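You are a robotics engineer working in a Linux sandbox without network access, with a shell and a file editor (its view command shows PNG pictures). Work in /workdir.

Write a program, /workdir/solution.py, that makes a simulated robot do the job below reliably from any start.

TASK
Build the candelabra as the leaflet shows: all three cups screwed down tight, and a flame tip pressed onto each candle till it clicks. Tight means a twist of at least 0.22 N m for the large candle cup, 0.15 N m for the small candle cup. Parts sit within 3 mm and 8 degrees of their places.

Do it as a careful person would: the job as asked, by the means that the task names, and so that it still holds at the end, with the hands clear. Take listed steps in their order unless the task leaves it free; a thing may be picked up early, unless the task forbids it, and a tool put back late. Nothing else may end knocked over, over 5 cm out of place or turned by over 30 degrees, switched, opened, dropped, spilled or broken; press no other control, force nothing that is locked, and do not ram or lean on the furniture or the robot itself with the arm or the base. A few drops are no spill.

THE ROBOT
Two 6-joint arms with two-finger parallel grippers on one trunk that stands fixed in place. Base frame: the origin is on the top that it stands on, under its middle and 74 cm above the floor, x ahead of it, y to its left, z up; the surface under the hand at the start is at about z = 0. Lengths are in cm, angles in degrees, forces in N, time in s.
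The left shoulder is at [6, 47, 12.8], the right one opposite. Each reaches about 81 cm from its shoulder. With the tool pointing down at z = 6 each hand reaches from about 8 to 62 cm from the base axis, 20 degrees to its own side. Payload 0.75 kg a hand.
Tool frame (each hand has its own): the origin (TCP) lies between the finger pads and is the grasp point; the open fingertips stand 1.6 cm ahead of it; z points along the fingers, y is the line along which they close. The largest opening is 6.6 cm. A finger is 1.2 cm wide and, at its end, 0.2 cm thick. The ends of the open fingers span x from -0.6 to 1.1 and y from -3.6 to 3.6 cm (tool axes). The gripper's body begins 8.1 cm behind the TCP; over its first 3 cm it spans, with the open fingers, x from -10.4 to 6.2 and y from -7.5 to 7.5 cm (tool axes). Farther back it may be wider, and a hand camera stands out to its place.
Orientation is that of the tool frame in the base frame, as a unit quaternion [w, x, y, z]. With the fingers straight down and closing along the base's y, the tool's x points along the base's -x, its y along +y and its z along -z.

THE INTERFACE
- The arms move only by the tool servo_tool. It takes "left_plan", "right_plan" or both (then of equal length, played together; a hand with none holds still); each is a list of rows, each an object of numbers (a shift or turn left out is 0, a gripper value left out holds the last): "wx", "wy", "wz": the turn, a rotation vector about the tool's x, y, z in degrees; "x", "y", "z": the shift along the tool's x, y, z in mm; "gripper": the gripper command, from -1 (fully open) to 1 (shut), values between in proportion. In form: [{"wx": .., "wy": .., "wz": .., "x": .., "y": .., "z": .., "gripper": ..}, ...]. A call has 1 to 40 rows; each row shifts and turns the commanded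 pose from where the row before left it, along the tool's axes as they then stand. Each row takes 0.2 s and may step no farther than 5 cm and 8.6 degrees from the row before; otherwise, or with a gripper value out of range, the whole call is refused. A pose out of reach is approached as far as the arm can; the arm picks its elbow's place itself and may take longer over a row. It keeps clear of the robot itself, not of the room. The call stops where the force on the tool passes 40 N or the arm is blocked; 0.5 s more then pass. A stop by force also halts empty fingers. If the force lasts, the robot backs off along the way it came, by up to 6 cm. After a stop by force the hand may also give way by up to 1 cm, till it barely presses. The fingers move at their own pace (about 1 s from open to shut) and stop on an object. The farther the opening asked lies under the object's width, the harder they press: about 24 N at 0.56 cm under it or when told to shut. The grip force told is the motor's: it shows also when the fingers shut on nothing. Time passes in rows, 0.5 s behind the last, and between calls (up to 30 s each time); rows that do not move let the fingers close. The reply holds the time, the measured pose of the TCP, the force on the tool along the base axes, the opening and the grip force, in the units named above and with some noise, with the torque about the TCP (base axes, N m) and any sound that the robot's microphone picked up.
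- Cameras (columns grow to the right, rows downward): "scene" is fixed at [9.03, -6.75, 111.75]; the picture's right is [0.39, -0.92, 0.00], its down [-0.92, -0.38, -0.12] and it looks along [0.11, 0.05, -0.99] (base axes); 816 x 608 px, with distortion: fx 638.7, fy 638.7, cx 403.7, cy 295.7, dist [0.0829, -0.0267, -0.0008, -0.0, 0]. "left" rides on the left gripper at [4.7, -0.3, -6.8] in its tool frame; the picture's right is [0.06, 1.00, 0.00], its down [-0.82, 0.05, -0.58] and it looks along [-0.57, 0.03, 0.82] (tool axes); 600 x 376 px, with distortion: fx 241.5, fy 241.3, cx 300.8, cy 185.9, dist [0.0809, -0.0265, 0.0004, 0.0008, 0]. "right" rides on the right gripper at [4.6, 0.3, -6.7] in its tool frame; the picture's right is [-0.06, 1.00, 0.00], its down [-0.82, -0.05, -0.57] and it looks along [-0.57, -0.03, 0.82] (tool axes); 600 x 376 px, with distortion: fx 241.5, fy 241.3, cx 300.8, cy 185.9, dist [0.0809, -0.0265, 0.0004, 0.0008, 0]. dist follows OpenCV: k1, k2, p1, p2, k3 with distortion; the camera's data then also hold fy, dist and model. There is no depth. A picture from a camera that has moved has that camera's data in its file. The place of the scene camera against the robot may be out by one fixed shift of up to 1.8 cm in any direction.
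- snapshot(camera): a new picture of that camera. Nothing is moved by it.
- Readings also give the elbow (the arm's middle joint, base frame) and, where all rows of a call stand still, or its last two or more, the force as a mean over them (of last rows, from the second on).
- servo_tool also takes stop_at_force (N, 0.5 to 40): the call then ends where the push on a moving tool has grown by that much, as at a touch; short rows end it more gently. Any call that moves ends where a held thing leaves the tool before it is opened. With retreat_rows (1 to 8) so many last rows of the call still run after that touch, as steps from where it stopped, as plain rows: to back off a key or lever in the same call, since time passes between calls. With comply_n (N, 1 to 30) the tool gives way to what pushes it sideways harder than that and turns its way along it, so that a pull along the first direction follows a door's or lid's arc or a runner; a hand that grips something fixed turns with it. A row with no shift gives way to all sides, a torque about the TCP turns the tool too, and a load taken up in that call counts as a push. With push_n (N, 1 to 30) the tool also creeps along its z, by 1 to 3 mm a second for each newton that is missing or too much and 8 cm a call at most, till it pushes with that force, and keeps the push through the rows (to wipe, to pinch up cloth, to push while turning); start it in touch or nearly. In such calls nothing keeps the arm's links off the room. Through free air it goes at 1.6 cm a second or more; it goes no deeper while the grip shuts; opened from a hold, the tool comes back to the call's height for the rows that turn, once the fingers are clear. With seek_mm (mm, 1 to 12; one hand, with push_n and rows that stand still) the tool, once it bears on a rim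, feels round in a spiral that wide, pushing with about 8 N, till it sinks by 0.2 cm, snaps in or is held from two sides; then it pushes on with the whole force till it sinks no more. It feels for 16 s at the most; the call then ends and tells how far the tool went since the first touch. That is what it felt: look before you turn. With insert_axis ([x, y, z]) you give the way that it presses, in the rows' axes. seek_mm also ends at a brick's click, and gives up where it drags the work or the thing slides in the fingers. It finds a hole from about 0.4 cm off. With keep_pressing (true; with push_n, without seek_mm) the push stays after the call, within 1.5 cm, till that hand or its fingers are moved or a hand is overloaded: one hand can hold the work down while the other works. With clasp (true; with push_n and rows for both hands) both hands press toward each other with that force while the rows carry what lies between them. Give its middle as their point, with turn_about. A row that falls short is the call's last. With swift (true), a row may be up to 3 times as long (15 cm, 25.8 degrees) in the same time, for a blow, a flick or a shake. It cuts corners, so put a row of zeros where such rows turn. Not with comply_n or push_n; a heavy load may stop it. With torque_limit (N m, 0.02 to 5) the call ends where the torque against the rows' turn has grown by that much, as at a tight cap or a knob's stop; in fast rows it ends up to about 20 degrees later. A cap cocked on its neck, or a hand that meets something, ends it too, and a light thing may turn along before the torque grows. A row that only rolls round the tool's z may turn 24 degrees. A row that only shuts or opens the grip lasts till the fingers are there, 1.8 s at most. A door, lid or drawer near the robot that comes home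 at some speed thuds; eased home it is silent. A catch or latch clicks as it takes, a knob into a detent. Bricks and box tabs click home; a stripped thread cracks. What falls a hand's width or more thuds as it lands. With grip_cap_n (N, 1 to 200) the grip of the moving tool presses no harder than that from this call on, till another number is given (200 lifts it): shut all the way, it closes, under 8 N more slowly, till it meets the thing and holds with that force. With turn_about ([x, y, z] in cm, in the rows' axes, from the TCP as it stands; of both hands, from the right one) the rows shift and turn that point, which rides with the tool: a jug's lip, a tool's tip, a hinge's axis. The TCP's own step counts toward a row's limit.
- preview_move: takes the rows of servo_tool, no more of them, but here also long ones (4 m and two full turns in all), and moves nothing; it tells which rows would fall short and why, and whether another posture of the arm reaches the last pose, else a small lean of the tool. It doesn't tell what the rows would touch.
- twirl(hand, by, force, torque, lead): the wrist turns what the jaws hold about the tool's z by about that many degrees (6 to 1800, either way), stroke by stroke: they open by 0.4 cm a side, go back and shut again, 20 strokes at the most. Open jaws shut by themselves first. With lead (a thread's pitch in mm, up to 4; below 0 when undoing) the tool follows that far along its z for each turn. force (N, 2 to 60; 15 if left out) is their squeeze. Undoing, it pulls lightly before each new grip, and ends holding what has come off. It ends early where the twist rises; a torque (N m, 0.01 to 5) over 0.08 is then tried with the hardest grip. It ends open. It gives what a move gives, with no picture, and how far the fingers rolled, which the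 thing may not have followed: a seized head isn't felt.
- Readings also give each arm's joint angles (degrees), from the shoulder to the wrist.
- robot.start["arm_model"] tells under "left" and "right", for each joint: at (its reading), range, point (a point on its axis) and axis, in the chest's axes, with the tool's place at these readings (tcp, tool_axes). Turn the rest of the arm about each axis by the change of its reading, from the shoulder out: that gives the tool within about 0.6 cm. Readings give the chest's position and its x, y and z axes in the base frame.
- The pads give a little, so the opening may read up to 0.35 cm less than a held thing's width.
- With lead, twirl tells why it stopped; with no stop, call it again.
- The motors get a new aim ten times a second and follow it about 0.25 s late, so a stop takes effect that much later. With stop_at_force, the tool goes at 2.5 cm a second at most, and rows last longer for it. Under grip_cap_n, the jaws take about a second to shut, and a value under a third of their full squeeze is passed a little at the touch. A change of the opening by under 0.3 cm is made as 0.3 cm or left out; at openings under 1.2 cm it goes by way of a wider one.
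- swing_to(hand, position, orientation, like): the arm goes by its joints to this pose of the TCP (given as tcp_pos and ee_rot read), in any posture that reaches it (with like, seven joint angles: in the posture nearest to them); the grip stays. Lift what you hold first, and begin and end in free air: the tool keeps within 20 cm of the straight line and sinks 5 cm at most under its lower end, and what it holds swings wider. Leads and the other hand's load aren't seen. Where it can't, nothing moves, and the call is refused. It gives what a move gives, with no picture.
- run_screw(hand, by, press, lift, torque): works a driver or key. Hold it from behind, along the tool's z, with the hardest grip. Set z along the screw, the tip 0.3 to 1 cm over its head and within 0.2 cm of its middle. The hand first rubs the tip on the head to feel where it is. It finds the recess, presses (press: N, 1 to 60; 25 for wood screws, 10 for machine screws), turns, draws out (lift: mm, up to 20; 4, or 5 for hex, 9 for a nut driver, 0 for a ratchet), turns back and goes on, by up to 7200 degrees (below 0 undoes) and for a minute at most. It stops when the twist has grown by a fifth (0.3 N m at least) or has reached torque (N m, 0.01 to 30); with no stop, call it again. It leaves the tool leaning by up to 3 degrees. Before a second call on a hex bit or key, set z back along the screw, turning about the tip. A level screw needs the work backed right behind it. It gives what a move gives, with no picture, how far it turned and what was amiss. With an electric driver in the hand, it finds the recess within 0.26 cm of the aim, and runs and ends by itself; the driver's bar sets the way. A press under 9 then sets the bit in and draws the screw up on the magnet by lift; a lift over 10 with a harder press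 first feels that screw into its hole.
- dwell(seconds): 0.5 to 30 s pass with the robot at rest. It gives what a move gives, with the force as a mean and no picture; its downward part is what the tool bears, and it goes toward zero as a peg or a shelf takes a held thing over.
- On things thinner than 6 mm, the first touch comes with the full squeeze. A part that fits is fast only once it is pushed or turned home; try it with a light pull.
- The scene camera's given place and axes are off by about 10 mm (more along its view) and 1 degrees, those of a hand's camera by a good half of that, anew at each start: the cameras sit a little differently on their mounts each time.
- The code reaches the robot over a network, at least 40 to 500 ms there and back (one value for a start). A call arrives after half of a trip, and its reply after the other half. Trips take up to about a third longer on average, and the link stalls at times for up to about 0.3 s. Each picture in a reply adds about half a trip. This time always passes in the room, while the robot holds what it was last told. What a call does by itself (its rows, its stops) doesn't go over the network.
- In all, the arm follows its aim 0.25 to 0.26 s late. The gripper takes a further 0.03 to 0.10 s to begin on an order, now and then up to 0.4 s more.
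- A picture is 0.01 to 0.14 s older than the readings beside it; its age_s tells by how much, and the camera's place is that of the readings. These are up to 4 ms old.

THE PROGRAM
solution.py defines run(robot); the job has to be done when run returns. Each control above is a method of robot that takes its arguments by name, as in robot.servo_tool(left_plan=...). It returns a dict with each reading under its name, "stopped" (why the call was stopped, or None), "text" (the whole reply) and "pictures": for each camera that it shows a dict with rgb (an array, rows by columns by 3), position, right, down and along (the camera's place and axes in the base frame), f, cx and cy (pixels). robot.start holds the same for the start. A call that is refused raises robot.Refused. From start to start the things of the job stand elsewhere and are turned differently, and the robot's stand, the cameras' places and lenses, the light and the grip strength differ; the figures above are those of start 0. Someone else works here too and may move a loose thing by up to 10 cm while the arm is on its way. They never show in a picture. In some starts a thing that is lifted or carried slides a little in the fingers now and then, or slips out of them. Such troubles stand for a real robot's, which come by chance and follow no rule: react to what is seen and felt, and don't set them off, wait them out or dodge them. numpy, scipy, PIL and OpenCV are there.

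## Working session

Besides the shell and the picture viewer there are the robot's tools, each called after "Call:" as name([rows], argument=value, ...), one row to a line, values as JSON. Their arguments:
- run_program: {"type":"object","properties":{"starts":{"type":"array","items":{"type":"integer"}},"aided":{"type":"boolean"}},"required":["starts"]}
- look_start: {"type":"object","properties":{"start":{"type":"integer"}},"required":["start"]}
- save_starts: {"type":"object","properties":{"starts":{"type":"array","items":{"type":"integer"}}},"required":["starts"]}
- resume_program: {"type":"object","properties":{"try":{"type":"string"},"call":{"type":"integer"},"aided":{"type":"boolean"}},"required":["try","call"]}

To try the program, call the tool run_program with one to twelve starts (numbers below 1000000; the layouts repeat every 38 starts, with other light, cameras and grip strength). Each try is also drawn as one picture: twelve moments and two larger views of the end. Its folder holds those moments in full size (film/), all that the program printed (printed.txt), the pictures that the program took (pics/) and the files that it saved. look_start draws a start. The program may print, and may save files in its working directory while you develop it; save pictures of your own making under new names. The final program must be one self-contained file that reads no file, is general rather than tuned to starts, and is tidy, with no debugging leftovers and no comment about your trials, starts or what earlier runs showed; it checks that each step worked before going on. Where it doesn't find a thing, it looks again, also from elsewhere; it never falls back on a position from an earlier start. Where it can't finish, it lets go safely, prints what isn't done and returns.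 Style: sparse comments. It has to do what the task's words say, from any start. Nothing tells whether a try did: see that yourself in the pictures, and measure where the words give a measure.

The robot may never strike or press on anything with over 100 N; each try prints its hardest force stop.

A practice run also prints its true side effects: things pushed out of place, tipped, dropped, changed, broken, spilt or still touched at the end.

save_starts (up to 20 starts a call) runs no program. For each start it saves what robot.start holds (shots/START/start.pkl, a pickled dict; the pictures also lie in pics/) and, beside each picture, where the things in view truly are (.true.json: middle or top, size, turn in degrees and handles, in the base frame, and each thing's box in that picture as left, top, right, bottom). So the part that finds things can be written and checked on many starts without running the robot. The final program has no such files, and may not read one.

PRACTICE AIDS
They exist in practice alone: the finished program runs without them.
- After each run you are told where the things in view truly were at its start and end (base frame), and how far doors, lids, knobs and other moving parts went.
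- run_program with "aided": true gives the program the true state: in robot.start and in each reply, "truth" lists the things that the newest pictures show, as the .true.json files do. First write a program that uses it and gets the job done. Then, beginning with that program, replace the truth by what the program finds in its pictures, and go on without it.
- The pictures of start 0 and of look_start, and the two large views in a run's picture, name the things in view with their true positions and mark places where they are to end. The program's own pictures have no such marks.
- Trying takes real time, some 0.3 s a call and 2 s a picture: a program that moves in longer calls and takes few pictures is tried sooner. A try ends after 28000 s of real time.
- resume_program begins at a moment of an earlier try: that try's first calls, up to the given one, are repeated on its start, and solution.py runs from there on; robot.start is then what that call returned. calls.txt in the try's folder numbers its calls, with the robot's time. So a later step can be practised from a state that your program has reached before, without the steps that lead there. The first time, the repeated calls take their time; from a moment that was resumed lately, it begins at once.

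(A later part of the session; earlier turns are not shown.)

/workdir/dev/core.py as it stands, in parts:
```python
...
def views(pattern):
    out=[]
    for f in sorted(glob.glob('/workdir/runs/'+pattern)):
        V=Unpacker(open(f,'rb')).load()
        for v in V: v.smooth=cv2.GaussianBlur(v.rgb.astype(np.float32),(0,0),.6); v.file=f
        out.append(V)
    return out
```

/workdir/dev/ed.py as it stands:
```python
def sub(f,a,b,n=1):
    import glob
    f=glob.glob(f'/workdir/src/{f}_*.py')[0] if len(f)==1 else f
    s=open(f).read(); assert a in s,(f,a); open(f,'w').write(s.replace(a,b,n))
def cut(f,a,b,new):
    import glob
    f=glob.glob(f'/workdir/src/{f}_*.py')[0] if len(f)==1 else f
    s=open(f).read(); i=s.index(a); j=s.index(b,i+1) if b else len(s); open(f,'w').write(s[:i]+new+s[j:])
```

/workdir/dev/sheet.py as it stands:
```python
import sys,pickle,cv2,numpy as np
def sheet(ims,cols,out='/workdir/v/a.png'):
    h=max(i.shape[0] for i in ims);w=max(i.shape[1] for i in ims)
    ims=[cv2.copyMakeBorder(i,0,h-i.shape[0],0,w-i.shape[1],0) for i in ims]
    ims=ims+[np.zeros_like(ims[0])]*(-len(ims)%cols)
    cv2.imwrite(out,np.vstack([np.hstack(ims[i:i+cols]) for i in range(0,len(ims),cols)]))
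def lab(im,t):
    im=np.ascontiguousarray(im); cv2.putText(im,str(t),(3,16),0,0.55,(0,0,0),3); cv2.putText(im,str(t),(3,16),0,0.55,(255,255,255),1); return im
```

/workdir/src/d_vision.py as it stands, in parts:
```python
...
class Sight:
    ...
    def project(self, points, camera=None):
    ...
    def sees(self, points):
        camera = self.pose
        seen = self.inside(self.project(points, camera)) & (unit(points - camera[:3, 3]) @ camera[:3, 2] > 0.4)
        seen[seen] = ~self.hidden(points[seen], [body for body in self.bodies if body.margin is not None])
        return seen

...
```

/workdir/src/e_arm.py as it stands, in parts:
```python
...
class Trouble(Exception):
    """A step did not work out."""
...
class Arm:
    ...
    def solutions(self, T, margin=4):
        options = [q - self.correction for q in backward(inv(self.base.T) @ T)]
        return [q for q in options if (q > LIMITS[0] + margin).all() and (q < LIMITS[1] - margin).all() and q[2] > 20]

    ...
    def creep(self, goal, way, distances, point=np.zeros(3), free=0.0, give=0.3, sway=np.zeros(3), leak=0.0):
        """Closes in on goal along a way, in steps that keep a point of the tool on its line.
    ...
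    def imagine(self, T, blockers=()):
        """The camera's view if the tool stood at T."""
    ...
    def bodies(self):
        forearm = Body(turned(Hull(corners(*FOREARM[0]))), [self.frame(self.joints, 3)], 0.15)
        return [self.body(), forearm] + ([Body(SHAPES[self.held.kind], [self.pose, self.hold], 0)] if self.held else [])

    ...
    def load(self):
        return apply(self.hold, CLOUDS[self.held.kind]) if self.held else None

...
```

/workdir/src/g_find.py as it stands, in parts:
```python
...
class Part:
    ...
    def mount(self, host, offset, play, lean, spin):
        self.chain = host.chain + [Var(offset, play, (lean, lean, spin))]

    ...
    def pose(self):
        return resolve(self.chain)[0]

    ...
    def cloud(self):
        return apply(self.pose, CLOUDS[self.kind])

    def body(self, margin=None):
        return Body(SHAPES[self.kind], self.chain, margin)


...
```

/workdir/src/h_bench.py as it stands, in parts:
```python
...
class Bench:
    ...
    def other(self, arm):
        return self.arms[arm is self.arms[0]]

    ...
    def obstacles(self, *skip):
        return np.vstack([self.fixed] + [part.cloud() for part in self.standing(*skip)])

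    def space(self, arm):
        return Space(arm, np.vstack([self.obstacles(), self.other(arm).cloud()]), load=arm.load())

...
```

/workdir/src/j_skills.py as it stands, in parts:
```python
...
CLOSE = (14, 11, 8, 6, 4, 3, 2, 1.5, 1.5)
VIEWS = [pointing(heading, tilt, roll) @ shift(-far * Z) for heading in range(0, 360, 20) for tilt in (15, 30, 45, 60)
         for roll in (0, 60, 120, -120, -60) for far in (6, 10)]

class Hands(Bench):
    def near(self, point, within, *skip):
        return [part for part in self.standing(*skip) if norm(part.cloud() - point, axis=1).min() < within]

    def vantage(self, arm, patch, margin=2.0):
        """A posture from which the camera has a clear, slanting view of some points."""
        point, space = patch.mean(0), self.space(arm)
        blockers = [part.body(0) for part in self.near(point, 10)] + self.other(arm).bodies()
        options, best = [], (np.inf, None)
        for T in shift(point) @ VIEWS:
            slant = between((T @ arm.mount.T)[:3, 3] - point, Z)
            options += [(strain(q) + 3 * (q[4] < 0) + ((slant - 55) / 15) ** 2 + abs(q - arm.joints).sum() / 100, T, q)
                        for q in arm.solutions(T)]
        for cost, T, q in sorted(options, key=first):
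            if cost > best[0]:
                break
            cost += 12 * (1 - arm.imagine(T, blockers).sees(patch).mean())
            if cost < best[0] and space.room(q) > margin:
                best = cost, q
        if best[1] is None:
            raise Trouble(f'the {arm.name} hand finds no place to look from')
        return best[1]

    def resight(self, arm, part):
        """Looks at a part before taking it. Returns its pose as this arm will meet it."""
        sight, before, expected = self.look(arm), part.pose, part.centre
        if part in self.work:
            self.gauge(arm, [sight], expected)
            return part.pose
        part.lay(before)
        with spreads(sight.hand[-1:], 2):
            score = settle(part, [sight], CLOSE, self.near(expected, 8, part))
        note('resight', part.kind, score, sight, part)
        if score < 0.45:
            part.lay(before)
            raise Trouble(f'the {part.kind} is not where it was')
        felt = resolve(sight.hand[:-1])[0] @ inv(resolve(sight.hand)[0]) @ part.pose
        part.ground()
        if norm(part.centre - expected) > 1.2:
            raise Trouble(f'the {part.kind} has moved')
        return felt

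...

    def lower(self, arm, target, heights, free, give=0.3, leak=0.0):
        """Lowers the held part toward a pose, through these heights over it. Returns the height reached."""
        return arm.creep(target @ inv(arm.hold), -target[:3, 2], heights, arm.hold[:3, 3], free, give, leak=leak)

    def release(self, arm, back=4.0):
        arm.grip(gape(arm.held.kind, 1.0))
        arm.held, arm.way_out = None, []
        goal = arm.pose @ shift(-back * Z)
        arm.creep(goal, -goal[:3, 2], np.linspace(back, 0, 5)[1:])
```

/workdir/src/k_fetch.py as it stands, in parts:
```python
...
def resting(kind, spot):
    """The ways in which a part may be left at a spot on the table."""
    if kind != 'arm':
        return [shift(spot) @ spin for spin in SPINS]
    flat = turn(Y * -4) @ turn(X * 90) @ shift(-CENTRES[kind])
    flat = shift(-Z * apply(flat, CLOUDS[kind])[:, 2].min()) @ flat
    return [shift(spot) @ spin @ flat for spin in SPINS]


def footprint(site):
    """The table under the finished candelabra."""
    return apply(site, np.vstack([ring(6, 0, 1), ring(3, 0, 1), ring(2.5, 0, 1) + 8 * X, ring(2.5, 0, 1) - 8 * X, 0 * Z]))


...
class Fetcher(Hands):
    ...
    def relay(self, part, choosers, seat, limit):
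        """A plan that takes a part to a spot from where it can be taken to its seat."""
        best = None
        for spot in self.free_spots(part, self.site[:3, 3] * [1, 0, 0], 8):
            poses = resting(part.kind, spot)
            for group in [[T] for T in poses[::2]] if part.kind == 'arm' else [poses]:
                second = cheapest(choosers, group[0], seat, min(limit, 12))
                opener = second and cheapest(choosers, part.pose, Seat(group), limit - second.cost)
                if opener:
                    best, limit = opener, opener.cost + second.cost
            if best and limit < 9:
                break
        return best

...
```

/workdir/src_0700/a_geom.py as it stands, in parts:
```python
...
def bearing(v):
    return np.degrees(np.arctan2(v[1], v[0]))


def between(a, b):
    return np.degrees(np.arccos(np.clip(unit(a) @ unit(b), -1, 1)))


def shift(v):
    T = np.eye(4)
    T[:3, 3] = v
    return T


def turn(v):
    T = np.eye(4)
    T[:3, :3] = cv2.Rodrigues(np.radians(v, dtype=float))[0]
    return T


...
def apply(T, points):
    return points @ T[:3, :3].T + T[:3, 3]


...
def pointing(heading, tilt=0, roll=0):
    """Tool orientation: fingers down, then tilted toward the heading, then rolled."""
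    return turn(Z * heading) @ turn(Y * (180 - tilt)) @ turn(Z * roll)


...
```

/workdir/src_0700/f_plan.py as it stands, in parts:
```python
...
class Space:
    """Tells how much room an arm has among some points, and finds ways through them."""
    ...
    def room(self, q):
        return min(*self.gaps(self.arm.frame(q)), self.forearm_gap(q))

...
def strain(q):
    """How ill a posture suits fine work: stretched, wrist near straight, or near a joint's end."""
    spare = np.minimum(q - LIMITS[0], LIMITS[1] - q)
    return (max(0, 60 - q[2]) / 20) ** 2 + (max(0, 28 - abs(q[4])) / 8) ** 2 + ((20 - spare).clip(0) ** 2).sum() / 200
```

```bash
cd /workdir; cat dev/harness.py dev/core.py dev/ed.py dev/show.py dev/prof.py
```

```text
import sys; sys.path.insert(0,'/workdir/dev')
from core import *
import core,traceback,io
LOG=[]; STATE=dict(truth=None,n=0,k=0,keep=True); DBG=open('debug.txt','w',buffering=1)
def dbg(*a): print(f"#{STATE['n']}",*[round(float(x),2) if isinstance(x,(float,np.floating)) else x for x in a],file=DBG)
_call=Link.call
def call(self,name,**k):
    r=_call(self,name,**k); STATE['n']+=1
    if r.get('truth'): STATE['truth']=r['truth']
    if r['stopped']: dbg('STOP',name,r['stopped'])
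    for key in r:
        if 'sound' in key or 'heard' in key: dbg('SOUND',key,r[key])
    STATE['last']=r
    if name=='snapshot' and STATE['keep']: LOG.append(dict(n=STATE['n'],cam=k['camera'],pic=r['pictures'][k['camera']],state={a:b for a,b in self.readings.items() if a not in('pictures','text','truth')},truth=r.get('truth')))
    return r
Link.call=call
def save(robot): pickle.dump(dict(start=robot.start,log=LOG),open('log.pkl','wb'))
def pic(name,ims):
    sheet(ims,min(3,len(ims)),f"n{STATE['n']:04d}_{name.replace(' ','_')}.jpg")
def truth(kind,near=None):
    T=[t for t in STATE['truth'] or [] if KIND.get(t['name'])==kind]
    if near is not None: T.sort(key=lambda t:norm(t['centre']-near))
    return [(t['centre'],t['yaw'],t.get('tilt')) for t in T]
def dump(tag,views):
    if any(k in tag for k in STATE.get('dump',())):
        with open(f"v{STATE['n']:04d}_{tag.replace(' ','_')}.pkl",'wb') as f: Packer(f).dump(views)
def note(what,*a):
    if what=='resight':
        kind,score,sight,part=a; dump('see_'+kind,[sight.showing([part.body()])]); dbg(what,kind,score,part.centre,'tilt',between(part.pose[:3,2],Z),truth(kind,part.centre)[:1]); pic('see_'+kind,[overlay(sight,[part.body()],k=1,box=(0,0,600,376))])
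    elif what=='hold':
        arm,score,view,d,swing=a; H=STATE.setdefault('holds',[]); H.append((score,d,overlay(view,k=1.5,box=(0,0,600,376)),view))
        if swing>1:
            best=max(H,key=first); dbg(what,arm.held.kind,np.array([h[0] for h in H]),'open',arm.opening,best[1]); pic('hold_'+arm.held.kind,[best[2]]); dump('hold_'+arm.held.kind,[best[3]]); H.clear()
    elif what=='gauge':
        arm,fit,views,host,point,links,work=a
        dbg(what,{p.kind:round(float(fit.score(b)),2) for p,b in work.items()},'foot',twist(inv(host.chain[0].prior)@host.chain[0].T),*(['held',[round(float(fit.score(v.bodies[-1])),2) for v in views],twist(inv(links[0].prior)@links[0].T),'doubt',10*fit.doubt(host.chain,views[0].hand+links,point)] if links else []))
        dump('gauge_'+(arm.held.kind if links else 'work'),views); pic('gauge_'+(arm.held.kind if links else 'work'),[overlay(v,k=1.5,box=(0,0,600,376)) for v in views])
    elif what=='travel':
        if abs(a[0].joints-a[1]).max()>4: dbg('TRAVEL',len(a)>2,a[0].joints,a[1])
    elif what=='creep':
        arm,goal,point,way,d=a
        if STATE.get('creep'):
            gap,ang=arm.error(goal,point); l=gap@way; dbg('   creep',d,'left',l,'lat mm',10*(gap-l*way),'ang',ang,arm.link.readings[arm.name+'_force'],'lead',(nearest(backward(inv(arm.shoulder)@arm.aim),arm.joints)-arm.joints).round(1))
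    elif what=='plan':
        part,p,direct=a; dbg('PLAN',part.kind,part.centre,p.arm.name,direct,'cost',p.cost,'tilt',between(-p.grip[:3,2],Z),'fall',p.fall,p.pose[:3,3],p.pick.round() if p.pick is not None else None,p.put.round())
    elif what=='entered':
        arm,d=a; dbg(what,d,truth(arm.held.kind,arm.pose[:3,3])[:1],truth('foot'))
    elif what=='confirm':
        part,score,e=a; dbg('CONFIRM',part.kind,score,e,part.centre,truth(part.kind,part.centre)[:1],truth('foot'))
    elif what=='braced':
        arm,c,T,q=a; dbg(what,arm.name,c,q.round(),'tilt',between(T[:3,2],-Z),'err',*arm.error(T,1.6*Z),arm.link.readings[arm.name+'_force'],truth('foot'))
    elif what=='reply': brief(a[0])
    elif what=='checkpoint':
        if STATE.get('over'): checkpoint(a[0],f'{a[1]}{len(a[0].work)}')
    elif what=='trouble': dbg('TROUBLE',a[1],'|',' < '.join(f.name for f in traceback.extract_tb(a[1].__traceback__)[::-1]))
    elif what=='found':
        dbg('FOUND',a[0],'missing',a[1]); pic('found',[overlay(s,[p.body() for p in a[3]],k=1,box=(0,0,600,376)) for s in a[2][-6:]])
    else: dbg(what,*a)
core.note=note
def checkpoint(b,name):
    b.link.call('dwell',seconds=.5); link=b.link; r=link.robot; rd=link.readings; link.robot=None; link.readings={k:v for k,v in rd.items() if k!='pictures'}
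    pickle.dump((b,STATE['n']),open(f'ck_{name}.pkl','wb')); link.robot=r; link.readings=rd; dbg('CHECKPOINT',name,'cpu',time.process_time(),'t',rd['time'])
def restore(robot,path):
    b,STATE['n']=pickle.load(open('/workdir/runs/'+path,'rb')); b.link.robot=robot; b.link.readings=robot.start; STATE['truth']=robot.start.get('truth'); b.__class__=getattr(core,'Builder',Fetcher); return b
_route=Space.route
def route(self,goal,*a,**k):
    t=time.process_time()
    try: return _route(self,goal,*a,**k)
    except Trouble:
        link=self.arm.link; r=link.robot; link.robot=None; pickle.dump((self,goal),open(f"route_{STATE['n']}.pkl",'wb')); link.robot=r; raise
    finally:
        if time.process_time()-t>3: dbg('slow route',time.process_time()-t)
Space.route=route
def brief(r,*more):
    dbg('REPLY',r['stopped'],{k:v for k,v in r.items() if not k.startswith(('left_','right_','chest')) and 'joints allow' not in k and k not in('text','truth','pictures','stopped')},*[(k,r[k]) for k in more])

def build(b,first=0,last=18):
    for n in range(first,last+1):
        b.attempt(b.fit,n) if n else b.attempt(b.prepare)
        checkpoint(b,str(n))
import glob,os,sys
os.environ.setdefault('OPENBLAS_NUM_THREADS','1')
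for _f in sorted(glob.glob('/workdir/src/[a-z]_*.py')):
    exec(compile(open(_f).read(),_f,'exec'),globals())
import pickle,time
from sheet import sheet,lab
np.set_printoptions(precision=2,suppress=True,linewidth=220)
def campose(pic):
    u,_,vt=np.linalg.svd(np.column_stack([pic['right'],pic['down'],pic['along']])); T=shift(pic['position']); T[:3,:3]=u@vt; return T
def readpose(st,h):
    q=st[h+'_ee_rot']; T=shift(st[h+'_tcp_pos']); T[:3,:3]=Rotation.from_quat([q[1],q[2],q[3],q[0]]).as_matrix(); return T
COL=[(255,0,0),(0,255,0),(255,0,255),(255,255,0),(0,0,255),(255,255,255)]*9
def overlay(s,bodies=None,k=3,box=None,pad=15,gamma=1,size=None):
    bodies=[b for b in s.bodies if b.margin is None] if bodies is None else bodies
    U=[s.project(apply(b.pose,s.outline(b,None if b in s.bodies else s.bodies)[:,:3])) for b in bodies]; A=np.vstack(U+[np.zeros((0,2))]); w,h=s.size
    if box is None and not len(A): box=(0,0,w,h)
    x0,y0,x1,y1=box or (int(max(0,A[:,0].min()-pad)),int(max(0,A[:,1].min()-pad)),int(min(w,A[:,0].max()+pad)),int(min(h,A[:,1].max()+pad)))
    if size: k=size/max(x1-x0,y1-y0)
    im=cv2.resize((255*(s.rgb[y0:y1,x0:x1,::-1]/255.)**gamma).astype(np.uint8),None,fx=k,fy=k,interpolation=cv2.INTER_CUBIC)
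    for u,c in zip(U,COL):
        for x,y in ((u-[x0,y0]+.5)*k-.5): cv2.circle(im,(int(round(x)),int(round(y))),1 if k>2.2 else 0,c,-1)
    return im
KIND={'candelabra foot':'foot','vase column':'vase','column bead':'bead','arm hub':'hub','upper column':'upper column','large drip pan':'large pan','small drip pan':'small pan','battery candle':'candle','large candle cup':'large cup','small candle cup':'small cup','flame tip':'flame','candle arm':'arm'}

class Packer(pickle.Pickler):
    def persistent_id(self,o):
        if isinstance(o,Arm): return ('arm',o.name,None if o.table is None else tuple(o.table))
        if isinstance(o,list):
            for k,v in SHAPES.items():
                if v is o: return ('shape',k)
        if isinstance(o,np.ndarray) and o.ndim==3 and o.shape[0]>300:
            return ('img',cv2.imencode('.png',o)[1].tobytes()) if o.dtype==np.uint8 else ('none',)
class Unpacker(pickle.Unpickler):
    def persistent_load(self,p):
        if p[0]=='arm': return type('A',(),dict(name=p[1],table=np.array(p[2])))
        if p[0]=='shape': return SHAPES[p[1]]
        if p[0]=='img': return cv2.imdecode(np.frombuffer(p[1],np.uint8),1)
def views(pattern):
    out=[]
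    for f in sorted(glob.glob('/workdir/runs/'+pattern)):
        V=Unpacker(open(f,'rb')).load()
        for v in V: v.smooth=cv2.GaussianBlur(v.rgb.astype(np.float32),(0,0),.6); v.file=f
        out.append(V)
    return out
def sub(f,a,b,n=1):
    import glob
    f=glob.glob(f'/workdir/src/{f}_*.py')[0] if len(f)==1 else f
    s=open(f).read(); assert a in s,(f,a); open(f,'w').write(s.replace(a,b,n))
def cut(f,a,b,new):
    import glob
    f=glob.glob(f'/workdir/src/{f}_*.py')[0] if len(f)==1 else f
    s=open(f).read(); i=s.index(a); j=s.index(b,i+1) if b else len(s); open(f,'w').write(s[:i]+new+s[j:])
import sys,glob; sys.path.insert(0,'/workdir/dev')
from sheet import *
fs=[f for p in sys.argv[2:] for f in sorted(glob.glob(f'/workdir/runs/{sys.argv[1]}/n*{p}*.jpg'))]
ims=[]
for f in fs:
    im=cv2.imread(f); k=420/im.shape[0]; ims.append(lab(cv2.resize(im,None,fx=k,fy=k,interpolation=cv2.INTER_AREA),f.split('/')[-1]))
rows=[[]]
for im in ims:
    if sum(i.shape[1] for i in rows[-1])+im.shape[1]>1900 and rows[-1]: rows.append([])
    rows[-1].append(im)
sheet([np.hstack(r) for r in rows],1)
from core import *
import core
def refine(SS,kinds,reaches=(3,2,2,1.5,1.5,1.5),step=.15,fix={}):
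    """joint fit of all chain vars and the profile vertices of the named kinds (dev only)"""
    lat=[(k,i) for k in kinds for i,(s,_) in enumerate(SHAPES[k]) if isinstance(s,Lathe)]
    P0={ki:SHAPES[ki[0]][ki[1]][0].profile.copy() for ki in lat}
    for reach in reaches:
        f=Fit(SS,()); col={}; N=f.size
        for ki in lat: col[ki]=N; N+=P0[ki].size
        bias={}
        blocks=[]
        for S,b in f.pairs:
            k=[k for k in kinds if SHAPES[k] is b.shapes]
            for i,(sh,off) in enumerate(b.shapes):
                one=Body([(sh,off)],b.chain); E=S.outline(one,[o if o is not b else Body([x for x in b.shapes if x[0] is not sh],b.chain) for o in S.bodies])
                if not len(E): continue
                T=b.pose; P,px,n,G=S.trace(T,E); o,tr=S.measure(px,n,reach,E[:,10:]); tr=tr*np.maximum(E[:,9],.4)
                J=np.zeros((len(E),N+1)); J[:,:f.size]=f.lever(b.chain,P,G)-f.lever(S.chain,P,G); J[:,N]=E[:,9]
                if k and (k[0],i) in col:
                    Q=apply(inv(off),E[:,:3]); rz=np.column_stack([np.hypot(Q[:,0],Q[:,1]),Q[:,2]]); A,B=sh.profile,sh.next
                    u=(((rz[:,None]-A)*(B-A)).sum(2)/((B-A)**2).sum(1)).clip(0,1); d=norm(A+(B-A)*u[...,None]-rz[:,None],axis=2); j=d.argmin(1); r=np.arange(len(j)); u=u[r,j]
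                    Gl=G@(T@off)[:3,:3]; g=np.column_stack([(Gl[:,:2]*unit(Q[:,:2])).sum(1),Gl[:,2]]); c=col[k[0],i]
                    for a in (0,1):
                        J[r,c+2*j+a]+=g[:,a]*(1-u); J[r,c+2*((j+1)%len(A))+a]+=g[:,a]*u
                used=np.flatnonzero(J.any(0)); blocks.append((J[:,used],used,o,tr))
        st=np.r_[f.stiffness,np.zeros(N+1-f.size)]; pull=np.zeros(N+1); pull[:f.size]=-np.concatenate([twist(inv(v.prior)@v.T) for v in f.columns])*f.stiffness; st[N]=1
        for ki,c in col.items():
            p=SHAPES[ki[0]][ki[1]][0].profile; w=np.full(p.shape,step**-2*4.); w[P0[ki]==0]=1e9
            for z in fix.get(ki[0],()): w[:,1][P0[ki][:,1]==z]=1e9
            # keep level faces level and upright faces upright
            st[c:c+p.size]=w.ravel(); pull[c:c+p.size]=(w*(P0[ki]-p)).ravel()
        C=np.zeros((N+1,N+1))
        for ki,c in col.items():
            p=P0[ki]
            for j in range(len(p)):
                j2=(j+1)%len(p)
                for a in(0,1):
                    if p[j,a]==p[j2,a]:
                        ix=[c+2*j+a,c+2*j2+a]; C[np.ix_(ix,ix)]+=1e7*np.array([[1,-1],[-1,1]])
        d=np.zeros(N+1)
        for it in range(4):
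            H=np.diag(st)+C; g=pull.copy()
            for J,used,o,tr in blocks:
                w=tr/(1+((o-J@d[used])/(.3*reach))**2)/(.6*reach)**2; H[np.ix_(used,used)]+=J.T@(J*w[:,None]); g[used]+=J.T@(w*o)
            d=np.linalg.solve(H,g)
        for v,k in f.columns.items(): v.T=v.T@motion(d[k:k+6])
        for ki,c in col.items():
            sh,off=SHAPES[ki[0]][ki[1]]; p=(sh.profile+d[c:c+sh.profile.size].reshape(-1,2)).round(4); p[P0[ki]==0]=0; SHAPES[ki[0]][ki[1]]=(Lathe(p,sh.tone),off)
    sd=np.sqrt(np.diag(np.linalg.inv(H))); print('edge bias px',d[N].round(2))
    for ki,c in col.items():
        p=SHAPES[ki[0]][ki[1]][0].profile; s=sd[c:c+p.size].reshape(-1,2)
        print(ki,' '.join('(%.2f%s,%.2f%s)'%(a[0],'?'*int(b[0]>.03),a[1],'?'*int(b[1]>.03)) for a,b in zip(p,s)))
```

```bash
cd /workdir; cat runs/035_start14/debug.txt | cut -c1-260 | tail -90; grep -n "dwell" runs/035_start14/calls.txt; ls runs/035_start14
```

```text
#572 STOP servo_tool stopped in row 30 (left hand): the torque grew by the amount asked; the commanded pose is now the measured one
#573 fine 24.6 0.26 0.17
#574 fine 26.6 0.26 0.17
#575 fine 28.2 0.42 0.17
#576 fine 30.2 0.47 0.17
#577 fine 32.1 0.5 0.17
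#578 fine 34.2 0.44 0.17
#579 fine 36.2 0.49 0.17
#580 fine 38.2 0.51 0.17
#581 fine 40.0 0.57 0.17
#582 fine 41.8 0.57 0.17
#596 gauge {'foot': 0.2, 'upper column': 0.7, 'large cup': 0.76, 'large pan': 0.78} foot [ 0.64  0.55  0.24 -0.07 -0.09  0.  ]
#596 CONFIRM large cup 0.76 [-0.    0.01  0.04 -0.29 -0.19 -0.  ] [20.79  9.61 20.42] [([20.6, 9.6, 20.3], -91.0, 0)] [([20.6, 9.6, 9.9], 4.0, 0)]
#597 CHECKPOINT 6 cpu 8.32 t 920.0
#597 PLAN arm [42.73  6.78  0.86] left True cost 2.98 tilt 80.0 fall 0.0 [22.44  8.97 10.31] [-56.  41.  69.  16.  62. 107.] [-36.  18. 116. -91.  74. 131.]
#601 resight arm 0.76 [42.72  6.84  0.56] tilt 89.77 [([42.6, 7.1, 0.7], -82.0, 90)]
#603    creep 4.5 left 4.58 lat mm [2.35 0.91 0.4 ] ang [ 1.13  3.91 -1.96] [-9.8, 12.7, -1.1] lead [ 0.  -0.4 -0.1 -0.1 -0.5  0.4]
#604    creep 3 left 3.09 lat mm [0.95 0.47 0.16] ang [ 0.83  2.58 -1.08] [-8.6, 11.9, -0.1] lead [ 0.1 -0.1 -0.5 -0.1 -0.1  0.3]
#605 resight arm 0.74 [42.71  6.81  0.67] tilt 90.33 [([42.6, 7.1, 0.7], -82.0, 90)]
#606    creep 2 left 1.97 lat mm [-0.04 -0.58  0.  ] ang [ 0.43  1.08 -0.7 ] [-10.0, 12.3, 0.5] lead [ 0.2 -0.2 -0.4 -0.3 -0.2  0.5]
#607    creep 1.2 left 1.1 lat mm [ 0.1  -0.25  0.02] ang [ 0.13  0.6  -0.73] [-9.8, 12.0, 0.1] lead [ 0.1 -0.5 -0.1 -0.3 -0.4  0.6]
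#608    creep 0.6 left 0.55 lat mm [-0.06  0.03 -0.01] ang [ 0.1   0.3  -0.05] [-11.0, 13.5, -0.3] lead [ 0.2 -0.5 -0.1 -0.1 -0.4  0.2]
#609    creep 0.2 left 0.27 lat mm [0.06 0.27 0.01] ang [ 0.1   0.19 -0.06] [-8.5, 10.0, 0.8] lead [ 0.1 -0.5  0.1 -0.2 -0.6  0.2]
#610    creep 0 left 0.12 lat mm [-0.71  0.65 -0.14] ang [ 0.21  0.31 -0.06] [-8.8, 8.7, 1.1] lead [ 0.1 -0.5  0.1 -0.2 -0.5  0.3]
#611    creep 0 left 0.09 lat mm [-1.46  0.57 -0.28] ang [ 0.32  0.32 -0.05] [-2.8, 2.0, 1.0] lead [ 0.1 -0.5  0.2 -0.3 -0.2  0.3]
#611 reached 0.09 (array([-0.13,  0.05, -0.11]), array([ 0.32,  0.32, -0.05]))
#613    creep 3.7 left 4.0 lat mm [ 0.3  -0.48  0.  ] ang [-0.11 -0.01 -0.01] [-4.0, 3.5, -0.6] lead [ 0.1 -0.7  0.  -0.3  0.2  0.4]
#614    creep 3.3 left 3.87 lat mm [ 2.42 -2.96  0.  ] ang [-0.85 -0.77 -0.04] [-7.2, 8.6, -2.8] lead [ 0.1 -1.  -0.3 -0.2 -0.3  0.3]
#615    creep 2.7 left 3.26 lat mm [ 1.02 -0.75  0.  ] ang [-0.63 -0.64  0.01] [-4.1, 5.0, -5.2] lead [ 0.1 -1.3 -0.7 -0.   0.1  0.3]
#616    creep 1.5 left 2.26 lat mm [-0.07 -0.23  0.  ] ang [-1.06 -0.91  0.04] [-2.5, 1.7, -6.7] lead [-0.1 -2.1 -0.2 -0.1 -0.3  0.2]
#617    creep 0 left 0.4 lat mm [-0.98  0.93  0.  ] ang [-0.83 -0.66 -0.1 ] [-0.4, 0.0, -6.0] lead [-0.2 -2.3 -0.  -0.1 -0.2  0.3]
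#618 hold arm [0.71 0.67 0.64] open 1.66 [-0.2   0.03  0.08  0.07 -0.51 -0.49]
#621 hold arm [0.69 0.67 0.63] open 1.66 [ 0.05 -0.02 -0.   -0.4  -1.09 -0.29]
#622 TROUBLE the right hand finds no place to look from | vantage < plug < bring < fit < attempt
#622 PLAN arm [42.71  6.81  0.78] left aside cost 1.7 tilt 78.4 fall 0.0 [ 15.31 -12.58   0.46] [-34.  19. 105. -86.  75. 123.] [ -81.   35.   79.   -7.   58. -137.]
#626 hold arm [0.81 0.8  0.77] open 1.66 [-0.02  0.    0.03 -0.02 -0.14  0.4 ]
#627    creep 2.2 left 0.5 lat mm [  6.96  -4.02 -24.93] ang [3.08 1.45 2.2 ] [0.0, -25.1, 8.3] lead [ 1.6 -0.3  2.   0.1  0.1 -0.5]
#628    creep 1.5 left 0.19 lat mm [  7.96  -4.6  -24.21] ang [3.38 1.56 3.1 ] [-5.8, -9.1, 22.4] lead [ 2.9  1.5  2.1 -0.4 -0.2 -0.6]
#629    creep 1 left 0.13 lat mm [  6.3   -3.64 -21.28] ang [2.98 1.13 2.13] [-10.5, 3.3, 35.3] lead [ 3.8  3.3  2.1 -0.4 -1.  -0. ]
#630    creep 0.6 left 0.38 lat mm [ 6.46 -3.73  3.05] ang [ 1.22 -1.19  0.27] [-11.8, 13.8, 26.4] lead [ 3.7  2.4  1.4  1.6 -0.8  0. ]
#631    creep 0.3 left 0.42 lat mm [ 3.31 -1.91  3.89] ang [ 0.59 -1.34 -0.17] [-11.5, 17.6, 24.4] lead [ 3.4  2.3  1.1  2.1 -0.7 -0.1]
#632    creep 0.1 left 0.46 lat mm [-0.68  0.39  4.47] ang [ 0.2  -1.2  -0.49] [-10.6, 16.6, 25.5] lead [ 2.9  2.   1.2  2.2 -0.8 -0.1]
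#634    creep 3.0 left 4.0 lat mm [ 0.3  -0.1  -0.02] ang [-0.1  -0.06  0.01] [-9.3, -1.5, 16.5] lead [ 3.3  0.8  1.6  2.3 -0.7  0.3]
#635    creep 2.0 left 3.9 lat mm [-3.49 -3.69  1.09] ang [-0.97  0.37  0.37] [-5.8, -16.4, -0.7] lead [ 3.2 -1.   1.3  1.8  0.6  0.1]
#636    creep 1.0 left 2.75 lat mm [-13.35 -14.99   4.32] ang [-3.96  0.22 -0.73] [-3.2, -6.6, -9.5] lead [ 2.  -2.5  0.4  0.9 -0.3  0.4]
#637    creep 0.0 left 0.35 lat mm [-17.49  -7.94   3.66] ang [-2.69  0.35 -1.73] [-1.5, -1.3, -6.8] lead [ 0.6 -1.9 -0.   0.6 -0.3  0.4]
#638 resight arm 0.8 [14.22 -7.71  0.55] tilt 91.09 [([14.2, -7.8, 0.7], 151.0, 90)]
#638 slow route 4.92
#646 review small cup 0.87 [ 45.09 -13.24   1.7 ]
#646 review arm 0.86 [27.19  0.54  1.4 ]
#646 review candle 0.71 [ 23.04 -37.81   3.36]
#646 review candle 0.59 [ 29.05 -47.64   3.36]
#646 review arm 0.88 [14.15 -7.94  0.79]
#646 review small pan 0.85 [ 30.9  -10.46   2.56]
#646 FOUND [] missing []
#646 PLAN arm [14.15 -7.94  0.77] left True cost 3.38 tilt 80.0 fall 0.0 [22.44  8.97 10.31] [-79.  37.  76. -11.  62.  44.] [-35.  18. 116. -91.  74. -47.]
#651 resight arm 0.76 [14.17 -7.84  0.61] tilt 89.15 [([14.2, -7.8, 0.7], 151.0, 90)]
#653    creep 4.5 left 4.63 lat mm [-0.8  -0.1   0.13] ang [ 2.74 -0.47 -0.53] [-0.2, 10.2, 0.3] lead [-0.3 -0.5 -0.4 -0.1  0.3  0.1]
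#654    creep 3 left 2.91 lat mm [-1.7  -1.54  0.41] ang [ 1.32 -0.5  -0.12] [-2.3, 13.9, 0.5] lead [-0.5 -0.7 -0.1  0.  -0.1 -0.2]
#655 resight arm 0.71 [14.15 -7.86  0.65] tilt 89.74 [([14.2, -7.8, 0.7], 151.0, 90)]
#656    creep 2 left 2.01 lat mm [-1.56  0.21  0.22] ang [ 0.58  0.12 -0.09] [-1.8, 14.8, -0.4] lead [-0.6 -0.8 -0.  -0.1  0.  -0.1]
#657    creep 1.2 left 1.53 lat mm [ 0.51  2.93 -0.4 ] ang [ 0.92  0.19 -0.13] [-0.1, 4.6, 2.9] lead [-0.5 -0.6  0.4 -0.2  0.  -0. ]
#658    creep 0.6 left 0.88 lat mm [-0.32  1.83 -0.15] ang [ 0.75  0.24 -0.14] [1.0, -3.2, 4.0] lead [-0.4 -0.5  0.7 -0.3  0.   0.1]
#659    creep 0.2 left 0.32 lat mm [-0.93  0.92  0.04] ang [ 0.75  0.26 -0.17] [1.6, -1.9, 3.1] lead [-0.5 -0.5  0.5 -0.4  0.4  0.2]
#660    creep 0 left -0.02 lat mm [ 0.59  0.4  -0.13] ang [0.41 0.19 0.01] [0.1, 0.4, 2.3] lead [-0.3 -0.5  0.5 -0.4  0.3  0.2]
#661    creep 0 left -0.12 lat mm [ 1.15 -0.3  -0.14] ang [ 0.3   0.12 -0.14] [-1.7, 8.6, 2.4] lead [-0.3 -0.6  0.4 -0.3  0.4  0.2]
#661 reached -0.12 (array([ 0.13, -0.02,  0.1 ]), array([ 0.3 ,  0.12, -0.14]))
#663    creep 3.7 left 4.0 lat mm [ 0.34 -0.98  0.  ] ang [-0.45 -0.14  0.05] [-1.7, 10.5, 0.3] lead [-0.3 -0.9  0.3 -0.2 -0.   0. ]
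#664    creep 3.3 left 3.74 lat mm [ 1.2  -1.68  0.  ] ang [-0.98 -0.34  0.23] [-1.4, 10.9, -1.1] lead [-0.3 -1.3  0.3 -0.1 -0.4 -0.1]
#665    creep 2.7 left 3.5 lat mm [ 0.85 -1.48  0.  ] ang [-1.22 -0.36  0.42] [-1.4, 8.7, -3.3] lead [-0.3 -1.9  0.  -0.1 -0.2 -0.4]
#666    creep 1.5 left 2.45 lat mm [ 0.56 -1.34  0.  ] ang [-1.33 -0.32 -0.03] [0.6, 0.6, -6.8] lead [-0.2 -2.4 -0.2 -0.2  0.1 -0.1]
#667    creep 0 left 0.27 lat mm [0.2  2.33 0.  ] ang [-0.86 -0.22  0.12] [1.0, -2.3, -5.7] lead [-0.3 -2.5  0.2 -0.2 -0.1  0.1]
#668 hold arm [0.67 0.64 0.58] open 1.66 [-0.08  0.01 -0.25 -0.07 -0.73 -0.46]
#672 hold arm [0.78 0.76 0.7 ] open 1.66 [-0.01 -0.    0.01 -0.08 -0.62 -0.3 ]
#672 TROUBLE the right hand finds no place to look from | vantage < plug < bring < fit < attempt
#672 TROUBLE there is no free spot for the arm | put_aside < let_go < attempt
#672 TROUBLE there is no free spot for the arm | put_aside < let_go < attempt
#672 TROUBLE there is no free spot for the arm | put_aside < let_go < attempt
#672 TROUBLE there is no free spot for the arm | put_aside < let_go < attempt
#672 Traceback (most recent call last):
  File "solution.py", line 6, in run
    build(b,6,6); STATE['creep']=True; build(b,7,7)
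                                       ~~~~~^^^^^^^
  File "/workdir/dev/harness.py", line 79, in build
    b.attempt(b.fit,n) if n else b.attempt(b.prepare)
    ~~~~~~~~~^^^^^^^^^
  File "/workdir/src/l_build.py", line 307, in attempt
    raise Trouble('it went wrong too often')
core.Trouble: it went wrong too often

50:50 118.7 s dwell
122:122 208.7 s dwell
199:199 305.5 s dwell
254:254 375.4 s dwell
360:360 558.1 s dwell
422:422 634.4 s dwell
476:476 703.7 s dwell
516:516 765.3 s dwell
597:597 920.0 s dwell
calls.txt
ck_6.pkl
ck_over6.pkl
debug.txt
film
film.png
n0479_see_large_cup.jpg
n0483_see_large_cup.jpg
n0496_hold_large_cup.jpg
n0507_hold_large_cup.jpg
n0513_gauge_large_cup.jpg
n0596_gauge_work.jpg
n0601_see_arm.jpg
n0605_see_arm.jpg
n0618_hold_arm.jpg
n0621_hold_arm.jpg
n0626_hold_arm.jpg
n0638_see_arm.jpg
n0646_found.jpg
n0651_see_arm.jpg
n0655_see_arm.jpg
n0668_hold_arm.jpg
n0672_hold_arm.jpg
pics
printed.txt
solution.py
v0596_gauge_work.pkl
v0601_see_arm.pkl
v0605_see_arm.pkl
v0618_hold_arm.pkl
v0621_hold_arm.pkl
v0626_hold_arm.pkl
v0638_see_arm.pkl
v0651_see_arm.pkl
v0655_see_arm.pkl
v0668_hold_arm.pkl
v0672_hold_arm.pkl
```

View /workdir/start0/pics/000_scene.png

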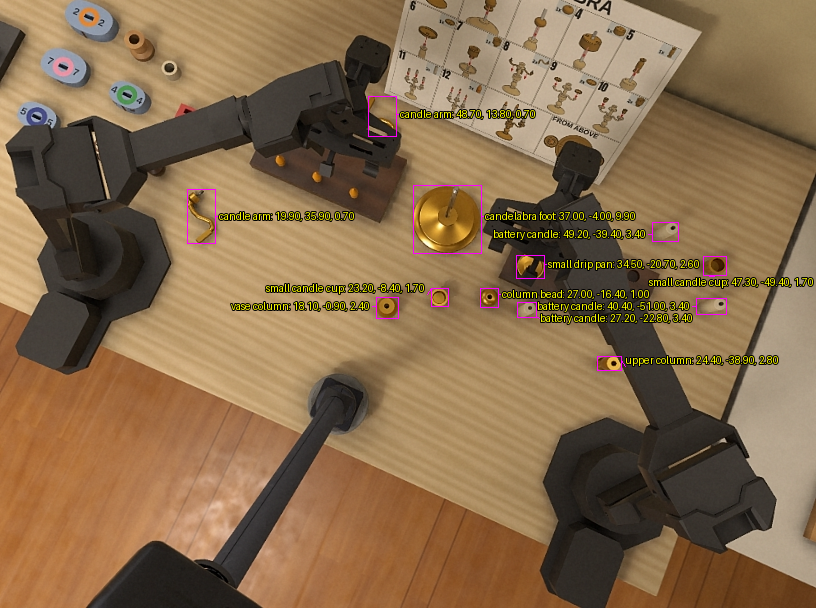

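```bash
cd /workdir; mkdir -p v; python dev/show.py 035_start14 0596 0605 0621 0672; python - <<'E'
import cv2
print(cv2.imread('/workdir/v/a.png').shape)
E
```

```text
(840, 1340, 3)
```

View /workdir/v/a.png

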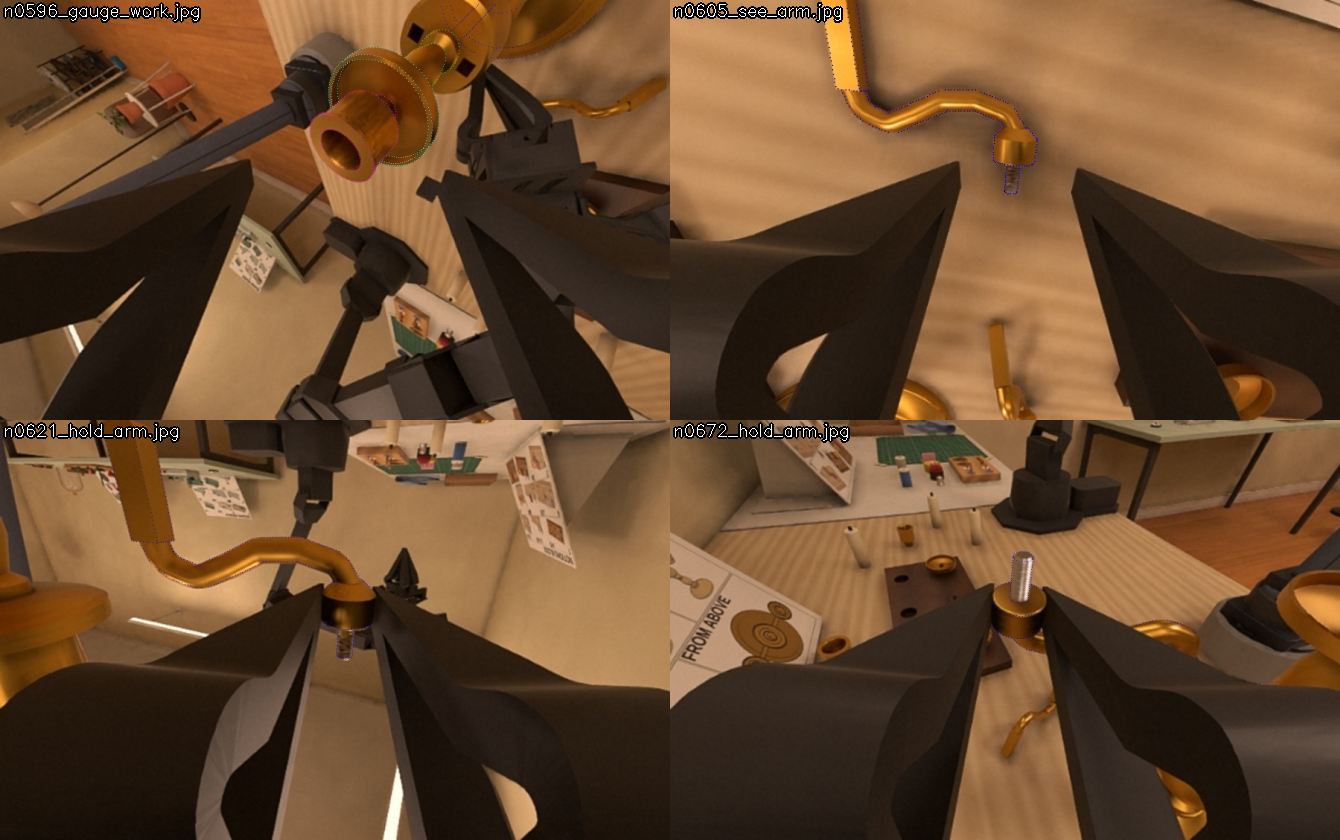

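```bash
cd /workdir; cp -r src src_0810; python - <<'E'
import sys; sys.path.insert(0,'dev')
from ed import *
cut('j',"VIEWS = [","class Hands","""VIEWS = [pointing(heading, tilt, roll) @ shift(-far * Z) for heading in range(0, 360, 20) for tilt in (15, 30, 45, 60, 75)
         for roll in (0, 60, 120, -120, -60) for far in (6, 10, 14)]


""")
cut('j',"    def vantage(","    def resight",'''    def vantage(self, arm, patch, avoid=(), unlike=None):
        """A posture with a clear, slanting view of some points, and with another bearing than the eye unlike."""
        point, space = patch.mean(0), self.space(arm, *avoid)
        blockers = [part.body(0) for part in self.near(point, 10)] + self.other(arm).bodies()
        options, best = [], (np.inf, None)
        for T in shift(point) @ VIEWS:
            ray = (T @ arm.mount.T)[:3, 3] - point
            cost = ((between(ray, Z) - 55) / 15) ** 2 + norm(ray) / 4
            if unlike is not None:
                cost += 6 * np.cos(np.radians(bearing(ray) - bearing(unlike - point))) ** 2
            options += [(cost + strain(q) + 3 * (q[4] < 0) + abs(q - arm.joints).sum() / 100, T, q) for q in arm.solutions(T)]
        for cost, T, q in sorted(options, key=first):
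            if cost > best[0]:
                break
            if space.room(q) > 2:
                best = min(best, (cost + 12 * (1 - arm.imagine(T, blockers).sees(patch).mean()), q), key=first)
        if best[1] is None:
            raise Trouble(f'the {arm.name} hand finds no place to look from')
        return best[1]

''')
sub('h',"""    def space(self, arm):
        return Space(arm, np.vstack([self.obstacles(), self.other(arm).cloud()]), load=arm.load())""","""    def space(self, arm, *avoid):
        return Space(arm, np.vstack([self.obstacles(), self.other(arm).cloud(), *avoid]), load=arm.load())""")
cut('j',"    def lower(","    def release",'''    def lower(self, arm, target, heights, free, give=0.3, leak=0.0):
        """Lowers the held part toward a pose, through these heights over it. Returns the height reached."""
        return arm.creep(target @ inv(arm.hold), -Z, heights, arm.hold[:3, 3], free, give, leak=leak)

''')
cut('k',"    flat = turn(Y * -4)","def footprint",'''    flats = [turn(X * side) @ shift(-CENTRES[kind]) for side in (90, -90)]
    return [shift(spot - Z * apply(flat, CLOUDS[kind])[:, 2].min()) @ spin @ flat for flat in flats for spin in SPINS[::2]]


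''')
sub('k',"[[T] for T in poses[::2]]","[[T] for T in poses]")
E
cat > /tmp/z.py <<'E'
import sys; sys.path.insert(0,'/workdir/dev')
from core import *
V=views('035_start14/v06*_see_arm.pkl')+views('035_start14/v0596*.pkl')
ims=[]
for (v,) in V[:4]:
    p=v.project(apply(v.bodies[-1].pose,np.array([0,0,.3]))).astype(int)
    x,y=np.clip(p,30,[570,346]); ims.append(cv2.resize(v.rgb[y-30:y+30,x-30:x+30,::-1],None,fx=7,fy=7,interpolation=cv2.INTER_CUBIC))
v=V[-1][0]; ims.append(cv2.resize(v.rgb[10:80,360:430,::-1],None,fx=6,fy=6,interpolation=cv2.INTER_CUBIC))
sheet(ims,5)
for (v,) in V[:4]: print(v.bodies[-1].pose[:3].round(2))
E
python /tmp/z.py
```

```text
[[ 0.13 -0.   -0.99 45.56]
 [-0.99  0.04 -0.13 10.66]
 [ 0.04  1.    0.    0.42]]
[[ 0.13 -0.01 -0.99 45.56]
 [-0.99  0.04 -0.13 10.63]
 [ 0.04  1.   -0.01  0.55]]
[[ -0.87   0.05   0.5   15.55]
 [  0.5   -0.01   0.87 -12.29]
 [  0.05   1.    -0.02   0.46]]
[[ -0.87   0.06   0.5   15.49]
 [  0.49  -0.05   0.87 -12.41]
 [  0.08   1.     0.01   0.3 ]]
```

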